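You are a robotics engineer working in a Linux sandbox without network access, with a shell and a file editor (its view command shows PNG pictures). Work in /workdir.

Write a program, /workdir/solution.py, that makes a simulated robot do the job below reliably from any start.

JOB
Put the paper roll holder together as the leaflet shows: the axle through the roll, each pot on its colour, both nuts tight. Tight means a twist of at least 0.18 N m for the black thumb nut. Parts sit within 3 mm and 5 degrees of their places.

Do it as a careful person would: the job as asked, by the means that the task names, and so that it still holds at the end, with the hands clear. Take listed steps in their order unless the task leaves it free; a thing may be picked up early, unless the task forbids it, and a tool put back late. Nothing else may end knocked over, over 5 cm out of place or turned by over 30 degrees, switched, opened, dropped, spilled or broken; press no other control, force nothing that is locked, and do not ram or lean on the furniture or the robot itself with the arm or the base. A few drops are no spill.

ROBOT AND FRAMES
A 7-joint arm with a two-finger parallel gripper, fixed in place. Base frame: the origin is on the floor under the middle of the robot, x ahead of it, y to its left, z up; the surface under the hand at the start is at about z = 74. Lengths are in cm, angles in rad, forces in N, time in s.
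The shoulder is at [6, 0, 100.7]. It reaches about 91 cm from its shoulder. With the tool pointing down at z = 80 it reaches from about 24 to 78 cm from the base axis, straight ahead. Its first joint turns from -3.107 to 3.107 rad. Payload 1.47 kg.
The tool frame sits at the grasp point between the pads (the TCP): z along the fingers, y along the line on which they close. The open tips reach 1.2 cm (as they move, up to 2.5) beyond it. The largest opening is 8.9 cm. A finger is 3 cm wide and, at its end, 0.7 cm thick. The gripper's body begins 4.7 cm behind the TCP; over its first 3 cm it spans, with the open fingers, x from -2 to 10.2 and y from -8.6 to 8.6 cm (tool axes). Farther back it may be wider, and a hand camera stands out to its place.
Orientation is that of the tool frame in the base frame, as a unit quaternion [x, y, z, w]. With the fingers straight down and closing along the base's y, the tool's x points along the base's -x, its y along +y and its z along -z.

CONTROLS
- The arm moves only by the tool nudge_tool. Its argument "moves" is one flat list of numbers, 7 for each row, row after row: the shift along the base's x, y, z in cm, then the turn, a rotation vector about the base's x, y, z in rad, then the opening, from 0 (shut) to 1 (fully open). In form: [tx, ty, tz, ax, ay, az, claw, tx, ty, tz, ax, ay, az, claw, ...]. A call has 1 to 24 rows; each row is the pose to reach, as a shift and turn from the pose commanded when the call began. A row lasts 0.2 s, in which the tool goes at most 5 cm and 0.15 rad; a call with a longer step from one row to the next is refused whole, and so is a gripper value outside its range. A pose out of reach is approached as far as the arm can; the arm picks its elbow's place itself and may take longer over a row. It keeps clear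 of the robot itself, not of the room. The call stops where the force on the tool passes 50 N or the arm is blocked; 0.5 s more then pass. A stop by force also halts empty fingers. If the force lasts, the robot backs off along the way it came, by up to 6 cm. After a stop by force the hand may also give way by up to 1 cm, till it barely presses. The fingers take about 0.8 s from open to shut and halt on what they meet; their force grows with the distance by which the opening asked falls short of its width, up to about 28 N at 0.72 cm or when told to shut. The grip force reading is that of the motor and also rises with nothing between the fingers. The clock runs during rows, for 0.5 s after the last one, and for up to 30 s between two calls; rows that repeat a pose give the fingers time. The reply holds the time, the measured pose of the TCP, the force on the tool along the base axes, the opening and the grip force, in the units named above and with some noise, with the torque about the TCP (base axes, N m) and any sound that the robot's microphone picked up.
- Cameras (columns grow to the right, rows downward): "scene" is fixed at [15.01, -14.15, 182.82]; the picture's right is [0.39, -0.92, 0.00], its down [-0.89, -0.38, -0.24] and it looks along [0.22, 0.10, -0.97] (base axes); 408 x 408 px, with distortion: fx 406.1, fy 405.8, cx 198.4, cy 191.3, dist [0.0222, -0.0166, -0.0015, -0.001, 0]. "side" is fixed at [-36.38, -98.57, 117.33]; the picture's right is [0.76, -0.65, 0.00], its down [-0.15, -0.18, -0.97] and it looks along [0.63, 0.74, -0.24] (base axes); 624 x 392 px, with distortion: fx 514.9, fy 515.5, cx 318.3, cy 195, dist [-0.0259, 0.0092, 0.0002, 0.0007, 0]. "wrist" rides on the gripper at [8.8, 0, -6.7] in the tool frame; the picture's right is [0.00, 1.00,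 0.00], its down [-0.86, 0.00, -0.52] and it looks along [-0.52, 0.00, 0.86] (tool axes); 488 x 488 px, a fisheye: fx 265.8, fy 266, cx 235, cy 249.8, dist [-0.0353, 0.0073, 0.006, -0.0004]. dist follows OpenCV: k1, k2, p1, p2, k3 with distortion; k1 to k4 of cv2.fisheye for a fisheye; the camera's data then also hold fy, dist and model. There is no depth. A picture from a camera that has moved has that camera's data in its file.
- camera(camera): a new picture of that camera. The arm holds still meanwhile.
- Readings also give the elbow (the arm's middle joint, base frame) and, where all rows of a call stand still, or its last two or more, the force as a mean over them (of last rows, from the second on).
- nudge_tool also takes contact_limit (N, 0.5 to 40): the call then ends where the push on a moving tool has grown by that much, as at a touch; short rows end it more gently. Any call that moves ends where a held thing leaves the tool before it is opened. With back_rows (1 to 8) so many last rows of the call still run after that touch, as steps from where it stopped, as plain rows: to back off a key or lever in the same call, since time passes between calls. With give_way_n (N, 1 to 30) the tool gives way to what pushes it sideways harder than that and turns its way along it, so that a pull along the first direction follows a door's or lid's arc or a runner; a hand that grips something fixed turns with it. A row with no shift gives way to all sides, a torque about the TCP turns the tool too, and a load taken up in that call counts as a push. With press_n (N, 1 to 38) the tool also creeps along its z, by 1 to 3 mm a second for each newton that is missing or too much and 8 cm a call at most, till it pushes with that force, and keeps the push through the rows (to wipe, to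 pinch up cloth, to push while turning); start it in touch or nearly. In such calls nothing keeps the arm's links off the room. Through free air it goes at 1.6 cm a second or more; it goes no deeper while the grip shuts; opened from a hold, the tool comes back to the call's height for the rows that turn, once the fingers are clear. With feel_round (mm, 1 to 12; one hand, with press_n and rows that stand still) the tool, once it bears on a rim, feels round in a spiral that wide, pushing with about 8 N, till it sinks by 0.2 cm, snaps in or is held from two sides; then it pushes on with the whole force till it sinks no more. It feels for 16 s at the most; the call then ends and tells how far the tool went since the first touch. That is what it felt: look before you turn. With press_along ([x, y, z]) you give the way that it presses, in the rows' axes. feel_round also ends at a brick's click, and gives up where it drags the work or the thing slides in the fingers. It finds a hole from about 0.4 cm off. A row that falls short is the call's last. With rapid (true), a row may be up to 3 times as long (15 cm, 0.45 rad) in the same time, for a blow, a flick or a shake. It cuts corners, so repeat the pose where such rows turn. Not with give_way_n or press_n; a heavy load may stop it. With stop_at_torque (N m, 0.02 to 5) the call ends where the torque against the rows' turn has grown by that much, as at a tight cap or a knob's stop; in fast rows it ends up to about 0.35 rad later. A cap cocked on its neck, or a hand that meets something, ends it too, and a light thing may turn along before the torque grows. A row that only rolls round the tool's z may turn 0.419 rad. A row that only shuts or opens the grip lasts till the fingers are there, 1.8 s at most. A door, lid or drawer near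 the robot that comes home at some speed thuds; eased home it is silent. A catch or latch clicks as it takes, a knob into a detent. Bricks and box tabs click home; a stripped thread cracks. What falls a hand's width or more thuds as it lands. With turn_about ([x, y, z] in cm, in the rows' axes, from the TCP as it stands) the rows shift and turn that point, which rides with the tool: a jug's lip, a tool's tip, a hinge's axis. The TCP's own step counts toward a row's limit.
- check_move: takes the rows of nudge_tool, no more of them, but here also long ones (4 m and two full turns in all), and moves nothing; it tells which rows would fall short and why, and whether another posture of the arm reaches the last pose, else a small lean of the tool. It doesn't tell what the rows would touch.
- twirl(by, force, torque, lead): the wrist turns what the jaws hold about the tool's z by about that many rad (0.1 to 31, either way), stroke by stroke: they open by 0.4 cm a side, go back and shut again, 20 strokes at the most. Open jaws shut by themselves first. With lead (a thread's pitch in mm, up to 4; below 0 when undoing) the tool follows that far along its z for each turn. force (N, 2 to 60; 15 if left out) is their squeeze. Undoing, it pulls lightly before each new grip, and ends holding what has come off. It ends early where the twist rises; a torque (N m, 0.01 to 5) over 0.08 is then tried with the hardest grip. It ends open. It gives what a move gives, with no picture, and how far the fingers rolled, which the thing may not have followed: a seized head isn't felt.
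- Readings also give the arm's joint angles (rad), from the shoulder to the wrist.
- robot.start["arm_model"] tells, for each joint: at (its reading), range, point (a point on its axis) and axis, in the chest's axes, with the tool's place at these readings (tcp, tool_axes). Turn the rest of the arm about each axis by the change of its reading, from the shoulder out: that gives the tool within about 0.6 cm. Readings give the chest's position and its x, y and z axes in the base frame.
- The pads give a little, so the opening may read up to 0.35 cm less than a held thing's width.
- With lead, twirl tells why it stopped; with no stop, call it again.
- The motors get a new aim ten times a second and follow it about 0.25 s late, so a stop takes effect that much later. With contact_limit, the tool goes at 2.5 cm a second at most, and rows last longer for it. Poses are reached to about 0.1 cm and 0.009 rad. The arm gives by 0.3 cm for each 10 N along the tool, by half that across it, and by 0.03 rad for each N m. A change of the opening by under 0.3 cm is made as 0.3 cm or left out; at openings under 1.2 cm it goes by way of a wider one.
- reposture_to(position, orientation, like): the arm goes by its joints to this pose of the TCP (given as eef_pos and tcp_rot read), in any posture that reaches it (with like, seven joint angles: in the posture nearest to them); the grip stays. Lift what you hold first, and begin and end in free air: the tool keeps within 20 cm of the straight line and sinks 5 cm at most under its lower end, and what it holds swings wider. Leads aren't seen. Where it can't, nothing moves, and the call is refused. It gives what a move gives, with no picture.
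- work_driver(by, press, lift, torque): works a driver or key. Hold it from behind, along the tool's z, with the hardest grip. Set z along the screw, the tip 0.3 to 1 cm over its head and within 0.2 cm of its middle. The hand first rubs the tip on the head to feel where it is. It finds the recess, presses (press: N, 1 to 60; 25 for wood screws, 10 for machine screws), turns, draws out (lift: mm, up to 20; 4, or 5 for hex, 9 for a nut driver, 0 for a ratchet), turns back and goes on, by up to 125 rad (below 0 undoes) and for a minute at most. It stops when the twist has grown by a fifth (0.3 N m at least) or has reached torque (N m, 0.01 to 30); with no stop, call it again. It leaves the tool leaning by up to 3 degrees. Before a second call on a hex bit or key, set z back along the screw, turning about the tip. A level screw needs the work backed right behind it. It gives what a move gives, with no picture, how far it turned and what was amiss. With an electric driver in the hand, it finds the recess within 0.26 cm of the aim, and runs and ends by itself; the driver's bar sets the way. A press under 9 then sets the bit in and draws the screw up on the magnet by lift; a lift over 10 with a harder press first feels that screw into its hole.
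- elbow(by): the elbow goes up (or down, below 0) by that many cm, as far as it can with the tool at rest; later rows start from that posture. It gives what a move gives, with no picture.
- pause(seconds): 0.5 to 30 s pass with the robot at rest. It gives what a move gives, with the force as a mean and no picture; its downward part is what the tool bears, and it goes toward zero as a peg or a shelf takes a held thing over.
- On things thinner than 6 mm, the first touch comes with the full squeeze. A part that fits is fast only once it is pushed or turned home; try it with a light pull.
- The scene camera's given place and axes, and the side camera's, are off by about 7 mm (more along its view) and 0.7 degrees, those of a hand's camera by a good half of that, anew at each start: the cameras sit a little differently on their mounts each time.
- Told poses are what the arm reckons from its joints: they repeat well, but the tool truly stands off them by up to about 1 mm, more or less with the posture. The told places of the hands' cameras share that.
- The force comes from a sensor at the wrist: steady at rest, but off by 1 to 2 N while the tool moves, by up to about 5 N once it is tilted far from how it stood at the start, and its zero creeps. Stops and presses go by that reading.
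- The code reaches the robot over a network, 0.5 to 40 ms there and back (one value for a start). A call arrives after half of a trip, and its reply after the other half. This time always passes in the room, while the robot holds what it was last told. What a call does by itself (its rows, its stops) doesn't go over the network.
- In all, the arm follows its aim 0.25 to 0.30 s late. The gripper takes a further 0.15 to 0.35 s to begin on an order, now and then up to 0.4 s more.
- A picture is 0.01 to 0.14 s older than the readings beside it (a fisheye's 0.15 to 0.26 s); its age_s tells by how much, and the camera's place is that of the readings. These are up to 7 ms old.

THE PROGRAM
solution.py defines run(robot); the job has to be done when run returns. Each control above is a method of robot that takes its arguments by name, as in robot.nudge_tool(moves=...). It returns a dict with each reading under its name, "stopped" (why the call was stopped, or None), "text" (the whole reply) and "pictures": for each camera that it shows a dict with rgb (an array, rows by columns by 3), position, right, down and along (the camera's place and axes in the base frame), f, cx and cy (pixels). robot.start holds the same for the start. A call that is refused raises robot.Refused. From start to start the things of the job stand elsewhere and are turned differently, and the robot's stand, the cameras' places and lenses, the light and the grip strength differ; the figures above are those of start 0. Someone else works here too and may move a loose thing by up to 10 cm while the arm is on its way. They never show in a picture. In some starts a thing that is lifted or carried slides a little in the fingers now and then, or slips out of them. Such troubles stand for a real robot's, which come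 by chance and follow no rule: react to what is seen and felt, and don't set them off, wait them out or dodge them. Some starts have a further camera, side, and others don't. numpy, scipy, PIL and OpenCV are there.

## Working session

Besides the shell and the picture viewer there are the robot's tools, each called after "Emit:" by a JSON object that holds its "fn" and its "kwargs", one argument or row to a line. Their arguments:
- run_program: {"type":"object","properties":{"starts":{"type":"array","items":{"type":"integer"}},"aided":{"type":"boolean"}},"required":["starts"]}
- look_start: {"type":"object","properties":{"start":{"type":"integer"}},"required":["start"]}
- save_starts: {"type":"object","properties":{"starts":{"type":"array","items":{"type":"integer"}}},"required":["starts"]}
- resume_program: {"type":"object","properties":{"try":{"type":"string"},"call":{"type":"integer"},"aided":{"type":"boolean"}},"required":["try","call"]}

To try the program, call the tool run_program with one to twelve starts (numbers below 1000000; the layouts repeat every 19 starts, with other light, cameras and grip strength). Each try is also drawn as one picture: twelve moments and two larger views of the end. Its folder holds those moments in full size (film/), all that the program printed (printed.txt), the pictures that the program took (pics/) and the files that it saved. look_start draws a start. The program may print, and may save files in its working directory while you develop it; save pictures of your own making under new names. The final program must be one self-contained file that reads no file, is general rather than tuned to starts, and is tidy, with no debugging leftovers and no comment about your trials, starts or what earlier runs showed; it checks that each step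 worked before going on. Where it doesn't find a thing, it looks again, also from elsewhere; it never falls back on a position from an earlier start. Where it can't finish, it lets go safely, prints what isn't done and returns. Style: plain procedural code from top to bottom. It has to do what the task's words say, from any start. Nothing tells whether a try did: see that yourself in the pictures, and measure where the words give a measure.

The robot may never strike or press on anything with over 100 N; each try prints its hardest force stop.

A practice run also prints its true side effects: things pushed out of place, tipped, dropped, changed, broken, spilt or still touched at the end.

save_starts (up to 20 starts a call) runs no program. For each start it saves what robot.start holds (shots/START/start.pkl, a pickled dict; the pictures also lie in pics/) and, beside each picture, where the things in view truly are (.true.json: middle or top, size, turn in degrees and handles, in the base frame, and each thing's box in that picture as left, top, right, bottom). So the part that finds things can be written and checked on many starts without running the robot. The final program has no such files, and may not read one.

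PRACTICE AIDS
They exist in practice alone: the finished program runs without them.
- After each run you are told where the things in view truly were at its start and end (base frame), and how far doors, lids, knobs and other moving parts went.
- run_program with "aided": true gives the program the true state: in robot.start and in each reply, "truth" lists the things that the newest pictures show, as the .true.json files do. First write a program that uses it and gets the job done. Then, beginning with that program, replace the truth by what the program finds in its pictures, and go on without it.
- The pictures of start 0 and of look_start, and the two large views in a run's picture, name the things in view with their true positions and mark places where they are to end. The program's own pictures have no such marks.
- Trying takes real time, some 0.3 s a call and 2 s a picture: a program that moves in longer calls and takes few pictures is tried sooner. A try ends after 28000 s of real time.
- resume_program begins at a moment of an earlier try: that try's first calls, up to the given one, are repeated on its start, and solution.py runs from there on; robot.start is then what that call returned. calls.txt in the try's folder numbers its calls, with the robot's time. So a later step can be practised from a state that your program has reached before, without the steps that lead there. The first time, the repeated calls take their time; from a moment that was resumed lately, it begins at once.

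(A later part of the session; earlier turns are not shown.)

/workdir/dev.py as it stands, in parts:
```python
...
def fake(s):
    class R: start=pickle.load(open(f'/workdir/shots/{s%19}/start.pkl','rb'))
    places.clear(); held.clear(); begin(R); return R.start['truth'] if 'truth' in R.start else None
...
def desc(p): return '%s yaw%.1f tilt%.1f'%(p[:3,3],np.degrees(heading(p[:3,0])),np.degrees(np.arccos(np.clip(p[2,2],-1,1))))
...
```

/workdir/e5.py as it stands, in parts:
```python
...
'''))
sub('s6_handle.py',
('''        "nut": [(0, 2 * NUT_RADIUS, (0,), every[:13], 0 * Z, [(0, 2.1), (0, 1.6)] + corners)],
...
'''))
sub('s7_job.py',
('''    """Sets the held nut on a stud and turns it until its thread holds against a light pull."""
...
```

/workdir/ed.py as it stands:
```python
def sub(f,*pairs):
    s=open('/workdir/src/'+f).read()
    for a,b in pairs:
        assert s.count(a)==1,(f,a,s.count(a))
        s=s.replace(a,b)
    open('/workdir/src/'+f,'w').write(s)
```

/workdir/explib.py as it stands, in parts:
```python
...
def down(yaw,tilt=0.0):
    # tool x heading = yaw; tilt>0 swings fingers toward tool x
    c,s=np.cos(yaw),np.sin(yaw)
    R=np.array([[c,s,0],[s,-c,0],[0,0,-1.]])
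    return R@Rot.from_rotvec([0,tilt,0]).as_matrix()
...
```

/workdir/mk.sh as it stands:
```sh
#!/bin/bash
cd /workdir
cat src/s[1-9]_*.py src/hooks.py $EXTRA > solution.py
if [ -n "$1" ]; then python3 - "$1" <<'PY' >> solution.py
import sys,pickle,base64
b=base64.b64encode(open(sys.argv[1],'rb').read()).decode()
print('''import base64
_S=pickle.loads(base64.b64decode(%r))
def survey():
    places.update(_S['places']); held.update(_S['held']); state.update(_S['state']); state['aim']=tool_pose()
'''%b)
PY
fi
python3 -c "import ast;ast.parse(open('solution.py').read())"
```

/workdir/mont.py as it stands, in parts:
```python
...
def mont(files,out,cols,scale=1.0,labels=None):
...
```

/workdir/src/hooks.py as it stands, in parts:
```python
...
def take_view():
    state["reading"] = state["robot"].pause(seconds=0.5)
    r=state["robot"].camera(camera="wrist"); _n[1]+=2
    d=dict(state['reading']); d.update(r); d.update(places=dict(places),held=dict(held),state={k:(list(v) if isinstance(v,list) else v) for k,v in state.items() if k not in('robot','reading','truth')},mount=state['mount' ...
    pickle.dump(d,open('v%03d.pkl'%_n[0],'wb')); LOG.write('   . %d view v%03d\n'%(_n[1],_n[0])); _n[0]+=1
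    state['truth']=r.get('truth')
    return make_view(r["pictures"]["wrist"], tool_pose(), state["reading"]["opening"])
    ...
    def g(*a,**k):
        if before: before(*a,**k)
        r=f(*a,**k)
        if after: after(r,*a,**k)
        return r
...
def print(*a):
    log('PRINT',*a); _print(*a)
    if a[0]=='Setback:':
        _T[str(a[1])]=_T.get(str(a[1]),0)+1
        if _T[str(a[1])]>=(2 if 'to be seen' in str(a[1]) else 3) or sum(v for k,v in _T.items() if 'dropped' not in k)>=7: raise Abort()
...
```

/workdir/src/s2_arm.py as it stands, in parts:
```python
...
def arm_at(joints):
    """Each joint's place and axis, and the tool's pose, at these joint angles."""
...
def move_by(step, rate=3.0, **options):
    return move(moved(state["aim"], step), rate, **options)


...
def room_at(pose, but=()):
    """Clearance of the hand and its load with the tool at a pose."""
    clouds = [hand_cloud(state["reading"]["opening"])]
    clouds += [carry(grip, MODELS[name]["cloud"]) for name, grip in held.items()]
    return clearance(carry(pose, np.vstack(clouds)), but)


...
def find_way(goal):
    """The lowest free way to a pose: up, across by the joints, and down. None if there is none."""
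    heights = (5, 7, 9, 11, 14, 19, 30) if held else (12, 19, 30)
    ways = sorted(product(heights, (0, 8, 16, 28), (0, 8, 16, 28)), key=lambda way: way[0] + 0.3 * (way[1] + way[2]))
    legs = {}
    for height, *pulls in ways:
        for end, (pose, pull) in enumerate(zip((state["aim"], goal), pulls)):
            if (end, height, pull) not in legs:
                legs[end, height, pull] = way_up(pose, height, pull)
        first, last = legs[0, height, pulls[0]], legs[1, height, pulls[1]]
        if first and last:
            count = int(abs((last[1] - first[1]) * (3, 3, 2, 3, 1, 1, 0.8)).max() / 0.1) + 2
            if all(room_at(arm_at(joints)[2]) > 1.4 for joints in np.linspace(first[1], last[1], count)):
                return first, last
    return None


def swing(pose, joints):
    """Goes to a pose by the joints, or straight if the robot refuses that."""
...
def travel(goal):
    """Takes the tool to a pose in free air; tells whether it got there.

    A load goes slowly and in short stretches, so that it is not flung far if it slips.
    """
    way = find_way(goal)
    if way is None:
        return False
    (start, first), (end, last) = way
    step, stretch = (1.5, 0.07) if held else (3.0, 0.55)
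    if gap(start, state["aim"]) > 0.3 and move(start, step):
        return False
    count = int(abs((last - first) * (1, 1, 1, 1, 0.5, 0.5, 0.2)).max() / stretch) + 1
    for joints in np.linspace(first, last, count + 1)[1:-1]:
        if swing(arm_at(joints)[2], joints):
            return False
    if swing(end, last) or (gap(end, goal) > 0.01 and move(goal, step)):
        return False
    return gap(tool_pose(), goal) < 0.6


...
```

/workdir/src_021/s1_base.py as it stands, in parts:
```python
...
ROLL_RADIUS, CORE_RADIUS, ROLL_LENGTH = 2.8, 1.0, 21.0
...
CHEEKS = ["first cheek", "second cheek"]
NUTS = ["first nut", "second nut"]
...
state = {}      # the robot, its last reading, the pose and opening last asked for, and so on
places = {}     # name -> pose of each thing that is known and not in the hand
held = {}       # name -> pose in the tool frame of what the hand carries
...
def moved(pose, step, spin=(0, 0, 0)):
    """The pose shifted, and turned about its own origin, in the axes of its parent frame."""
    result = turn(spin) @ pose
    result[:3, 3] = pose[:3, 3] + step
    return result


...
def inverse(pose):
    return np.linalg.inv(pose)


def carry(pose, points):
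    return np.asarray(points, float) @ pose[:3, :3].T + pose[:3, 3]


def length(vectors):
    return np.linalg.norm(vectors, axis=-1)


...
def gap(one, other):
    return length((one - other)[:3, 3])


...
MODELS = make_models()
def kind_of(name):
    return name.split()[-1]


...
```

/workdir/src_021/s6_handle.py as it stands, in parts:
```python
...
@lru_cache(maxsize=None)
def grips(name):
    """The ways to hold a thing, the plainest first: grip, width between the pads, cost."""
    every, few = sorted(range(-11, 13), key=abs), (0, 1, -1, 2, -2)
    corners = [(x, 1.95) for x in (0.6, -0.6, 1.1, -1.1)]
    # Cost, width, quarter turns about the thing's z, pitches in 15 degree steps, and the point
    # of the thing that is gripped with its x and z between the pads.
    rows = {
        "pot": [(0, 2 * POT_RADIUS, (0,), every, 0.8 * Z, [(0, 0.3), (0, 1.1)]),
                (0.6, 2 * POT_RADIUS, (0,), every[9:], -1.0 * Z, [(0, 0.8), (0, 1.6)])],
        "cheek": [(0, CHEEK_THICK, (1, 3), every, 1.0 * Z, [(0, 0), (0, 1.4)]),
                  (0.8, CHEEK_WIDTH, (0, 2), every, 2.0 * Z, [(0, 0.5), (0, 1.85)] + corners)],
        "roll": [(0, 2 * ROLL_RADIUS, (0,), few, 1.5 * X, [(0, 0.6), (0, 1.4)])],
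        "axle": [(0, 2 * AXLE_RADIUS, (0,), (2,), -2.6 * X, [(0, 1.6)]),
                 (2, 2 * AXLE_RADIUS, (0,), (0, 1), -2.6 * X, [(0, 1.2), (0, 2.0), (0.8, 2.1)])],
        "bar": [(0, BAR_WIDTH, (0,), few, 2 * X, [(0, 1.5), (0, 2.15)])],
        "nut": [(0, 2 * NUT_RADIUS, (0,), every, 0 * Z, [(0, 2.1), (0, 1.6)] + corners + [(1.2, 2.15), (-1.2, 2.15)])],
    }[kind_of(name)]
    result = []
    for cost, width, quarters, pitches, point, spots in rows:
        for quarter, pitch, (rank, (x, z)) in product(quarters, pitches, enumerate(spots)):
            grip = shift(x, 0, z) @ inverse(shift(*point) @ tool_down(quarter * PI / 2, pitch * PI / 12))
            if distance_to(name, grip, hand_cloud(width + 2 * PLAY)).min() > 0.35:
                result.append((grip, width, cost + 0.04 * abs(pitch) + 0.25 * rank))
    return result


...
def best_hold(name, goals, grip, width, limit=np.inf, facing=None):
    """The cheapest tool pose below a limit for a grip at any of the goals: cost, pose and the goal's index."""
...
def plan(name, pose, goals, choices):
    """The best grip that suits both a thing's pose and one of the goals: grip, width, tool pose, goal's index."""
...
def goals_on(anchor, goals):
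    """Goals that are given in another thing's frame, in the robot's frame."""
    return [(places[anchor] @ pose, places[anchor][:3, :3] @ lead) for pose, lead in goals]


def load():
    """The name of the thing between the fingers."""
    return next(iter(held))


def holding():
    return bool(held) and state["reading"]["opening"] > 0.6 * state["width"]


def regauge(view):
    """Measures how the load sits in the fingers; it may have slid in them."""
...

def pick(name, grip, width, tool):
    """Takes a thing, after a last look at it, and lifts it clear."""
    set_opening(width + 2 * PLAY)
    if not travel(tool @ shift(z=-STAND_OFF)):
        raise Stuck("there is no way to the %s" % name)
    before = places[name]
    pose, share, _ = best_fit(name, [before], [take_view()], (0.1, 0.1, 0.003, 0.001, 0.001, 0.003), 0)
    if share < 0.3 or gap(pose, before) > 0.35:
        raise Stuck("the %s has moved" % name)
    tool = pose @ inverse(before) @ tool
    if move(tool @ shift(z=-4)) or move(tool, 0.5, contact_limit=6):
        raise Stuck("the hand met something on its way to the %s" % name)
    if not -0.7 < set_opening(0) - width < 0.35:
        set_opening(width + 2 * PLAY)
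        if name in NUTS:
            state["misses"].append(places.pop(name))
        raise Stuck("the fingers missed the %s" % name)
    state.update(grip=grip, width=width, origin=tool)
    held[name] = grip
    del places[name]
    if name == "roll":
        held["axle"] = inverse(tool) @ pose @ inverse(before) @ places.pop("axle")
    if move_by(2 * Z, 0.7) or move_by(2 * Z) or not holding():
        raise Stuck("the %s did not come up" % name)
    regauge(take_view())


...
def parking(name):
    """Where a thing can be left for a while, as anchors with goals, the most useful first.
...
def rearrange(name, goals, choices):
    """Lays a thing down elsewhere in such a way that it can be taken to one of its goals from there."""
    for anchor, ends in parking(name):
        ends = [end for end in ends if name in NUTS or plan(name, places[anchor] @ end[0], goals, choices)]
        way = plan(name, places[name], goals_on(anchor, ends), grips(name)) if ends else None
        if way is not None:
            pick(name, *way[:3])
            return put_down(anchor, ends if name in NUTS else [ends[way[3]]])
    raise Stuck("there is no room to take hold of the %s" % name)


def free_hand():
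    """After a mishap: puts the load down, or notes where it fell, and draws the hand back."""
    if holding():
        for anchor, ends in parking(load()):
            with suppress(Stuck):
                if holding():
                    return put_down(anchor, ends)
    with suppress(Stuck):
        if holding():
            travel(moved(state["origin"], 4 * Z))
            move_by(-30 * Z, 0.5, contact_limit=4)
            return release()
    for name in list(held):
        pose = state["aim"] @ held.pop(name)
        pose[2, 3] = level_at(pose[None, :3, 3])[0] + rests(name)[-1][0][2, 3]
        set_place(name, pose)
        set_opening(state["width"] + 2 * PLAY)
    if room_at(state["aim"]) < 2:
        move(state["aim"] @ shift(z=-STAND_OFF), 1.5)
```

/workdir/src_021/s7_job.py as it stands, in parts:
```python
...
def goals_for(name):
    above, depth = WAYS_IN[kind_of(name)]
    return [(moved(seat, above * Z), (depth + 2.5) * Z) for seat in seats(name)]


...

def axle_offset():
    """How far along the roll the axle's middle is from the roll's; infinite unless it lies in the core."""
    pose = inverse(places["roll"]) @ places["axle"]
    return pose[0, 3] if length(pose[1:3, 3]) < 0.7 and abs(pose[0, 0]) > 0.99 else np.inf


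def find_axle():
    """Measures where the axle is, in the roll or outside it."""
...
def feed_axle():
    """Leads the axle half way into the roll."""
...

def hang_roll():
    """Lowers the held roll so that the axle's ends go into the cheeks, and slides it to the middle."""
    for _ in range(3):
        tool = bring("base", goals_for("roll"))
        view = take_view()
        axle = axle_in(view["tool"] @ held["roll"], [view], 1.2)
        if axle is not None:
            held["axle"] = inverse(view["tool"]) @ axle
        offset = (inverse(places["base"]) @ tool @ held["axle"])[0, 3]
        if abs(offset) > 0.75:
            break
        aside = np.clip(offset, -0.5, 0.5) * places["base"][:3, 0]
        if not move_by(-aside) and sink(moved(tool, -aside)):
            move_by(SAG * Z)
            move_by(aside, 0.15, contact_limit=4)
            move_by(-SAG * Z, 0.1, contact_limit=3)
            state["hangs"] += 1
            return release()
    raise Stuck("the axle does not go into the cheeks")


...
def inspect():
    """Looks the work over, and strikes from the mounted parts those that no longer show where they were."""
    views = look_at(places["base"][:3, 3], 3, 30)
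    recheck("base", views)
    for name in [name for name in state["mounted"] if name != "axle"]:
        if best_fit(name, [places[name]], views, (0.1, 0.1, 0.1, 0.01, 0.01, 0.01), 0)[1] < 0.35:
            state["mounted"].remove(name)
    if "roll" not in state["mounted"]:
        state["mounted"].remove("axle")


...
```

View /workdir/start0/pics/000_scene.png

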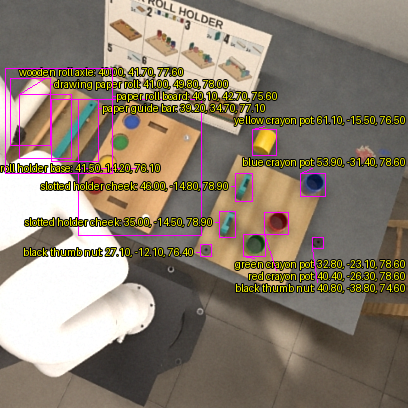

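```bash
cd /workdir && for f in $(grep -l 'slipped out' runs/01[89]*/log.txt runs/02*/log.txt); do awk -v f=$f '/\] pick /{p=$0; n=0} /^   \. /{n++; last=$0} /slipped out/{split(f,a,"/"); print a[2], n" calls after", substr(p,index(p,"pick"),90)}' $f; done; grep -h "left the tool" runs/021_start113/calls.txt runs/021_start113/printed.txt | head -3 | cut -c1-300; grep -h '\] pick axle' runs/02[01]*/log.txt | cut -c1-120 | sed 's/.*pick//' | sort | uniq | head -30
```

```text
018_start35 12 calls after pick green pot 5.0 [ 0.  -0.   1.1] [ 44.96 -22.    79.71] hd-25 lean0
018_start49 9 calls after pick axle 1.6 [ 2.25 -0.    2.9 ] [ 7.2  60.95 78.97] hd50 lean30
020_start88 11 calls after pick axle 1.6 [ 2.25 -0.    2.9 ] [ 6.65 68.57 78.92] hd52 lean30
020_start88 12 calls after pick second nut 2.76 [0.6  0.   1.95] [42.01 30.47 77.37] hd-43 lean15
021_start102 15 calls after pick red pot 5.0 [-0.8 -0.   0.3] [ 47.63 -43.8   76.89] hd-85 lean0
021_start111 11 calls after pick second nut 2.76 [0.  0.  2.1] [ 37.84 -27.97  78.53] hd-36 lean0
021_start112 11 calls after pick red pot 5.0 [-0.69 -0.    1.5 ] [36.71 46.21 79.7 ] hd44 lean30
021_start113 9 calls after pick axle 1.6 [ 2.25 -0.    2.9 ] [ 8.13 58.59 78.98] hd41 lean30
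021_start97 11 calls after pick second cheek 1.6 [-0. -0.  1.] [47.3  22.61 79.85] hd44 lean0
022_start117 13 calls after pick first nut 2.76 [0.  0.  2.1] [ 28.64 -18.73  78.56] hd-44 lean0
022_start122 21 calls after pick yellow pot 5.0 [ 0.  -0.   1.1] [ 54.37 -34.46  79.69] hd-32 lean0
022_start122 20 calls after pick green pot 5.0 [-0.87  0.    1.3 ] [56.07  8.27 79.68] hd36 lean60
022_start122 10 calls after pick first cheek 1.6 [-0. -0.  1.] [ 52.63 -14.27  79.89] hd-6 lean0
022_start122 24 calls after pick second nut 2.76 [1.1  0.   1.95] [ 29.62 -10.23  77.31] hd-15 lean0
022_start125 18 calls after pick red pot 5.0 [-0.69 -0.    1.5 ] [28.1  37.93 79.75] hd73 lean30
022_start125 14 calls after pick first nut 2.76 [0.  0.  2.1] [54.82  2.56 78.58] hd10 lean0
 axle 1.6 [ 2.25 -0.    2.9 ] [ 2.86 66.88 78.9 ] hd41 lean30
 axle 1.6 [ 2.25 -0.    2.9 ] [ 6.6  68.58 79.01] hd52 lean30
 axle 1.6 [ 2.25 -0.    2.9 ] [ 6.65 68.57 78.92] hd52 lean30
 axle 1.6 [ 2.25 -0.    2.9 ] [ 7.37 61.08 78.98] hd50 lean30
 axle 1.6 [ 2.25 -0.    2.9 ] [ 8.   58.6  78.99] hd41 lean30
 axle 1.6 [ 2.25 -0.    2.9 ] [ 8.13 58.59 78.98] hd41 lean30
 axle 1.6 [ 2.25 -0.    2.9 ] [10.56 64.27 78.95] hd51 lean30
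 axle 1.6 [ 2.25 -0.    2.9 ] [10.64 64.31 78.99] hd51 lean30
 axle 1.6 [ 2.25 -0.    2.9 ] [11.52 66.2  78.94] hd47 lean30
 axle 1.6 [ 2.25 -0.    2.9 ] [11.68 66.24 79.06] hd46 lean30
 axle 1.6 [ 2.25 -0.    2.9 ] [36.59 42.11 79.01] hd-7 lean30
 axle 1.6 [ 2.25 -0.    2.9 ] [37.06 45.4  78.99] hd-5 lean30
 axle 1.6 [ 2.25 -0.    2.9 ] [39.59 42.56 79.  ] hd1 lean30
 axle 1.6 [ 2.25 -0.    2.9 ] [42.55 47.11 78.92] hd7 lean30
 axle 1.6 [ 2.25 -0.    2.9 ] [43.09 41.74 78.98] hd8 lean30
 axle 1.6 [ 2.25 -0.    2.9 ] [43.15 48.92 78.97] hd-9 lean30
 axle 1.6 [ 2.25 -0.    2.9 ] [43.61 35.83 79.03] hd4 lean30
 axle 1.6 [ 2.25 -0.    2.9 ] [43.74 30.9  79.02] hd-7 lean30
 axle 1.6 [ 2.25 -0.    2.9 ] [43.85 31.01 78.98] hd-4 lean30
 axle 1.6 [ 2.25 -0.    2.9 ] [44.21 46.41 78.98] hd-3 lean30
 axle 1.6 [ 2.25 -0.    2.9 ] [44.48 46.4  79.02] hd-3 lean30
 axle 1.6 [ 2.25 -0.    2.9 ] [44.69 34.02 79.  ] hd-3 lean30
 axle 1.6 [ 2.25 -0.    2.9 ] [47.3  37.06 78.96] hd1 lean30
 axle 1.6 [2.6 0.  1.2] [ 0.02 68.98 78.85] hd36 lean0
 axle 1.6 [2.6 0.  1.2] [ 0.06 68.98 78.8 ] hd36 lean0
```

```bash
cd /workdir && cp -r src src_022 && python3 - <<'E'
from ed import sub
sub('s7_job.py',
('''    if "roll" not in state["mounted"]:
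        state["mounted"].remove("axle")
''','''    if "roll" not in state["mounted"]:
        state["mounted"] = [name for name in state["mounted"] if name != "axle"]
'''),
('''            hang_roll()
    elif offset < ROLL_LENGTH / 2 + 1 or feed_axle():''','''            hang_roll()
    elif name in state["homes"] and gap(places["roll board"] @ state["homes"][name], places[name]) > 4:
        rearrange(name, goals_on("base", goals_for(name)), grips(name))
    elif offset < ROLL_LENGTH / 2 + 1 or feed_axle():'''),
('''def axle_offset():
    """How far along the roll the axle's middle is from the roll's; infinite unless it lies in the core."""
    pose = inverse(places["roll"]) @ places["axle"]
    return pose[0, 3] if length(pose[1:3, 3]) < 0.7 and abs(pose[0, 0]) > 0.99 else np.inf


''',''),
)
sub('s6_handle.py',
('''def pick(name, grip, width, tool):''','''def axle_offset():
    """How far along the roll the axle's middle is from the roll's; infinite unless it lies in the core."""
    pose = inverse(places["roll"]) @ places["axle"]
    return pose[0, 3] if length(pose[1:3, 3]) < 0.7 and abs(pose[0, 0]) > 0.99 else np.inf


def pick(name, grip, width, tool):'''),
('''    held[name] = grip
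    del places[name]
    if name == "roll":
        held["axle"] = inverse(tool) @ pose @ inverse(before) @ places.pop("axle")
''','''    held[name] = grip
    if name == "roll" and abs(axle_offset()) < ROLL_LENGTH:
        held["axle"] = inverse(tool) @ pose @ inverse(before) @ places.pop("axle")
    del places[name]
'''),
('''def grips(name):
    """The ways to hold a thing, the plainest first: grip, width between the pads, cost."""''',
'''def grips(name, awkward=False):
    """The ways to hold a thing, the plainest first: grip, width between the pads, cost.

    The awkward ones, near an end or an edge, serve only to get a thing out of a tight spot.
    """'''),
('''    }[kind_of(name)]
    result = []
    for cost, width, quarters''','''    }[kind_of(name)]
    if awkward:
        width, quarters, pitches, spots = rows[0][1:4] + rows[0][5:]
        ends = {"roll": (5, 8.5), "axle": (6, 10), "bar": (6, 9.5, 12.5)}.get(kind_of(name), ())
        rows += [(0.2 * x, width, quarters, few, x * X, spots + [(0, 2.0)]) for x in ends]
        rows += [(1.5, width, quarters, pitches, 0 * Z, [(0, 3.2 if name in CHEEKS else 1.85)])]
    result = []
    for cost, width, quarters'''),
('''        way = plan(name, places[name], goals_on(anchor, ends), grips(name)) if ends else None''',
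'''        way = plan(name, places[name], goals_on(anchor, ends), grips(name, True)) if ends else None'''),
('''    if holding():
        for anchor, ends in parking(load()):''','''    if holding():
        regauge(take_view())
        for anchor, ends in parking(load()):'''),
)
sub('s2_arm.py',
('''    """The lowest free way to a pose: up, across by the joints, and down. None if there is none."""
    heights = (5, 7, 9, 11, 14, 19, 30) if held else (12, 19, 30)
''','''    """The lowest free way to a pose: up, across by the joints, and down. None if there is none.

    Under a load there stays room for it to slide down in the fingers.
    """
    heights, slide = ((5.6, 8, 10.6, 12.8, 15, 19, 30), 1.7) if held else ((12, 19, 30), 0.0)
'''),
('''            if all(room_at(arm_at(joints)[2]) > 1.4 for joints in np.linspace(first[1], last[1], count)):
''','''            poses = (arm_at(joints)[2] for joints in np.linspace(first[1], last[1], count))
            if all(room_at(moved(pose, -slide * Z)) > 1.4 for pose in poses):
'''),
('''    A load goes slowly and in short stretches, so that it is not flung far if it slips.
''','''    A load goes slowly and in short stretches, so that it is not flung far if it slips,
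    and the hand rises and gives up if the load brushes against something.
'''),
('''        if swing(arm_at(joints)[2], joints):
            return False
''','''        force = np.array(state["reading"]["contact_force"])
        if swing(arm_at(joints)[2], joints) or (held and length(state["reading"]["contact_force"] - force) > 4):
            move_by(4 * Z, 1.0)
            return False
'''),
)
E
cat > t31.py <<'E'
from dev import *
import dev,re
def after(run,n):
    f=[x for x in sorted(glob.glob(f'runs/{run}/state*.pkl')) if int(x[-8:-4])>=n]
    if f: return pickle.load(open(f[0],'rb'))
    return pickle.load(open(sorted(glob.glob(f'runs/{run}/v*.pkl'))[-1],'rb'))
CASES=[(114,681,'roll'),(114,735,'bar'),(117,755,'bar'),(118,1039,'second nut'),(123,593,'bar'),(124,704,'bar'),(125,288,'yellow pot'),(127,521,'second cheek'),(128,1043,'roll'),(128,1141,'bar'),(128,1518,'first nut'),(129,359,'green pot'),(129,831,'roll'),(129,917,'bar'),(130,707,'roll'),(130,757,'bar')]
def setup(s,n):
    fake(s); d=after('022_start%d'%s,n); places.update(d['places']); state.update(d['state']); state['reading']={'opening':6.0}
if __name__=='__main__':
    dev.pick=lambda n,g,w,t:print('  pick',w,g[:3,3],desc(t),end=''); dev.put_down=lambda a,e:print(' put',a,end='')
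    for s,n,name in CASES[int(sys.argv[1])::2]:
        setup(s,n); print(s,name,desc(places[name]),end=''); t0=time.time()
        try: rearrange(name,goals_on('base',goals_for(name)),grips(name)[:1] if name in NUTS else grips(name))
        except Stuck as e: print('  STUCK',end='')
        print(' %.0fs'%(time.time()-t0),flush=True)
E
export OMP_NUM_THREADS=1; (python3 t31.py 0 > a.txt 2>&1 & python3 t31.py 1 > b.txt 2>&1; wait); cat a.txt b.txt
```

```text
114 roll [45.55 27.71 78.08] yaw-4.0 tilt2.2  pick 5.6 [-4.33 -0.   -0.5 ] [41.53 28.44 79.6 ] yaw167.6 tilt148.8 put roll board 1s
117 bar [36.17 21.31 76.8 ] yaw29.5 tilt0.2  STUCK 3s
123 bar [40.49 30.67 74.5 ] yaw1.1 tilt0.0  pick 2.2 [-12.5    0.     2.15] [27.99 30.43 76.66] yaw-178.9 tilt180.0 put roll board 0s
125 yellow pot [74.37 20.83 77.67] yaw37.0 tilt26.1  STUCK 49s
128 roll [63.31  6.19 76.82] yaw90.0 tilt0.0  STUCK 4s
128 first nut [47.63 -9.76 76.96] yaw-124.0 tilt0.0  STUCK 20s
129 roll [49.75  7.22 81.79] yaw79.0 tilt15.3  pick 5.6 [-1.5  0.   1.4] [49.96  8.28 83.54] yaw79.0 tilt164.7 put roll board 0s
130 roll [46.13 15.97 82.78] yaw94.9 tilt22.1  pick 5.6 [-1.5  0.   0.6] [46.03 17.13 83.9 ] yaw94.9 tilt157.9 put roll board 0s
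114 bar [39.2  34.43 76.59] yaw174.4 tilt17.4  pick 2.2 [-9.5   0.    2.15] [48.62 34.16 79.07] yaw-5.6 tilt162.6 put parts board 1s
118 second nut [39.89 57.65 75.44] yaw-128.6 tilt43.5  STUCK 4s
124 bar [27.29 52.86 77.89] yaw38.2 tilt16.1  pick 2.2 [-10.83   0.     8.4 ] [17.32 45.19 83.32] yaw-139.7 tilt165.1 put roll board 0s
127 second cheek [ 44.85 -16.04  75.84] yaw86.9 tilt89.3  STUCK 15s
128 bar [40.11  4.93 76.8 ] yaw-68.8 tilt0.0  pick 2.2 [-12.5    0.     2.15] [44.63 -6.73 78.95] yaw-68.8 tilt180.0 put roll board 0s
129 green pot [ 60.46 -13.08  76.53] yaw1.6 tilt89.9  STUCK 25s
129 bar [39.23 15.06 76.72] yaw51.1 tilt0.0  pick 2.2 [-9.5   0.    2.15] [33.26  7.67 78.86] yaw-128.9 tilt180.0 put roll board 0s
130 bar [45.23 41.49 77.1 ] yaw170.9 tilt0.1  STUCK 2s
```

```bash
cd /workdir && cat > t32.py <<'E'
from t31 import *
def top(name,file):
    im=np.full((700,700,3),255,np.uint8); c=places[name][:2,3]
    for n,p in sorted(places.items(),key=lambda e:e[1][2,3]):
        q=(carry(p,MODELS[n]['corners'])[:,:2]-c)*12; h=cv2.convexHull(np.c_[350-q[:,1],350-q[:,0]].astype(np.int32))
        cv2.polylines(im,[h],True,(0,0,255) if n==name else (0,0,0),2 if n==name else 1)
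    return im[100:600,100:600]
ims=[]
for s,n,name in [CASES[i] for i in (3,6,7,8,10,11)]:
    setup(s,n); ims.append(top(name,0))
    k=[(g[:3,3],w) for g,w,c in grips(name,True) if best_hold(name,[(places[name],5*Z)],g,w)[1] is not None]
    print(s,name,len(k),k[:3],flush=True)
mont(ims,'o.png',3,0.7)
E
OMP_NUM_THREADS=1 python3 t32.py
```

```text
118 second nut 0 []
125 yellow pot 23 [(array([ 0.4 , -0.  ,  0.99]), 5.0), (array([ 0.4 , -0.  ,  1.79]), 5.0), (array([-0.4 , -0.  ,  0.99]), 5.0)]
127 second cheek 0 []
128 roll 0 []
128 first nut 0 []
129 green pot 0 []
```

View /workdir/o.png

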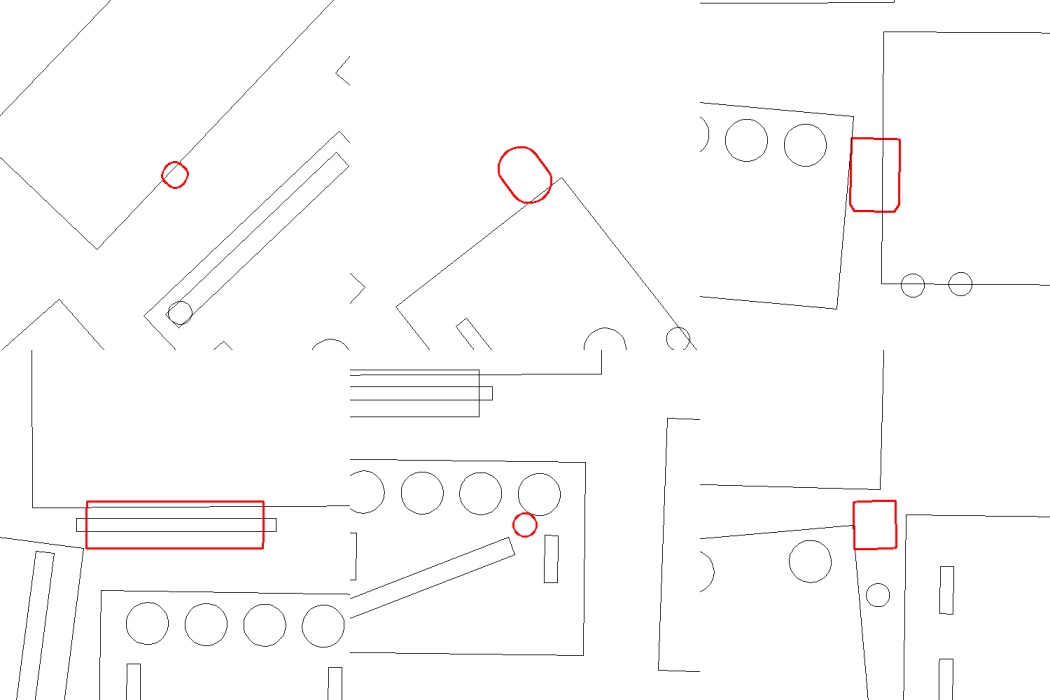

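```bash
cd /workdir && ./mk.sh
```

```text
(no output)
```

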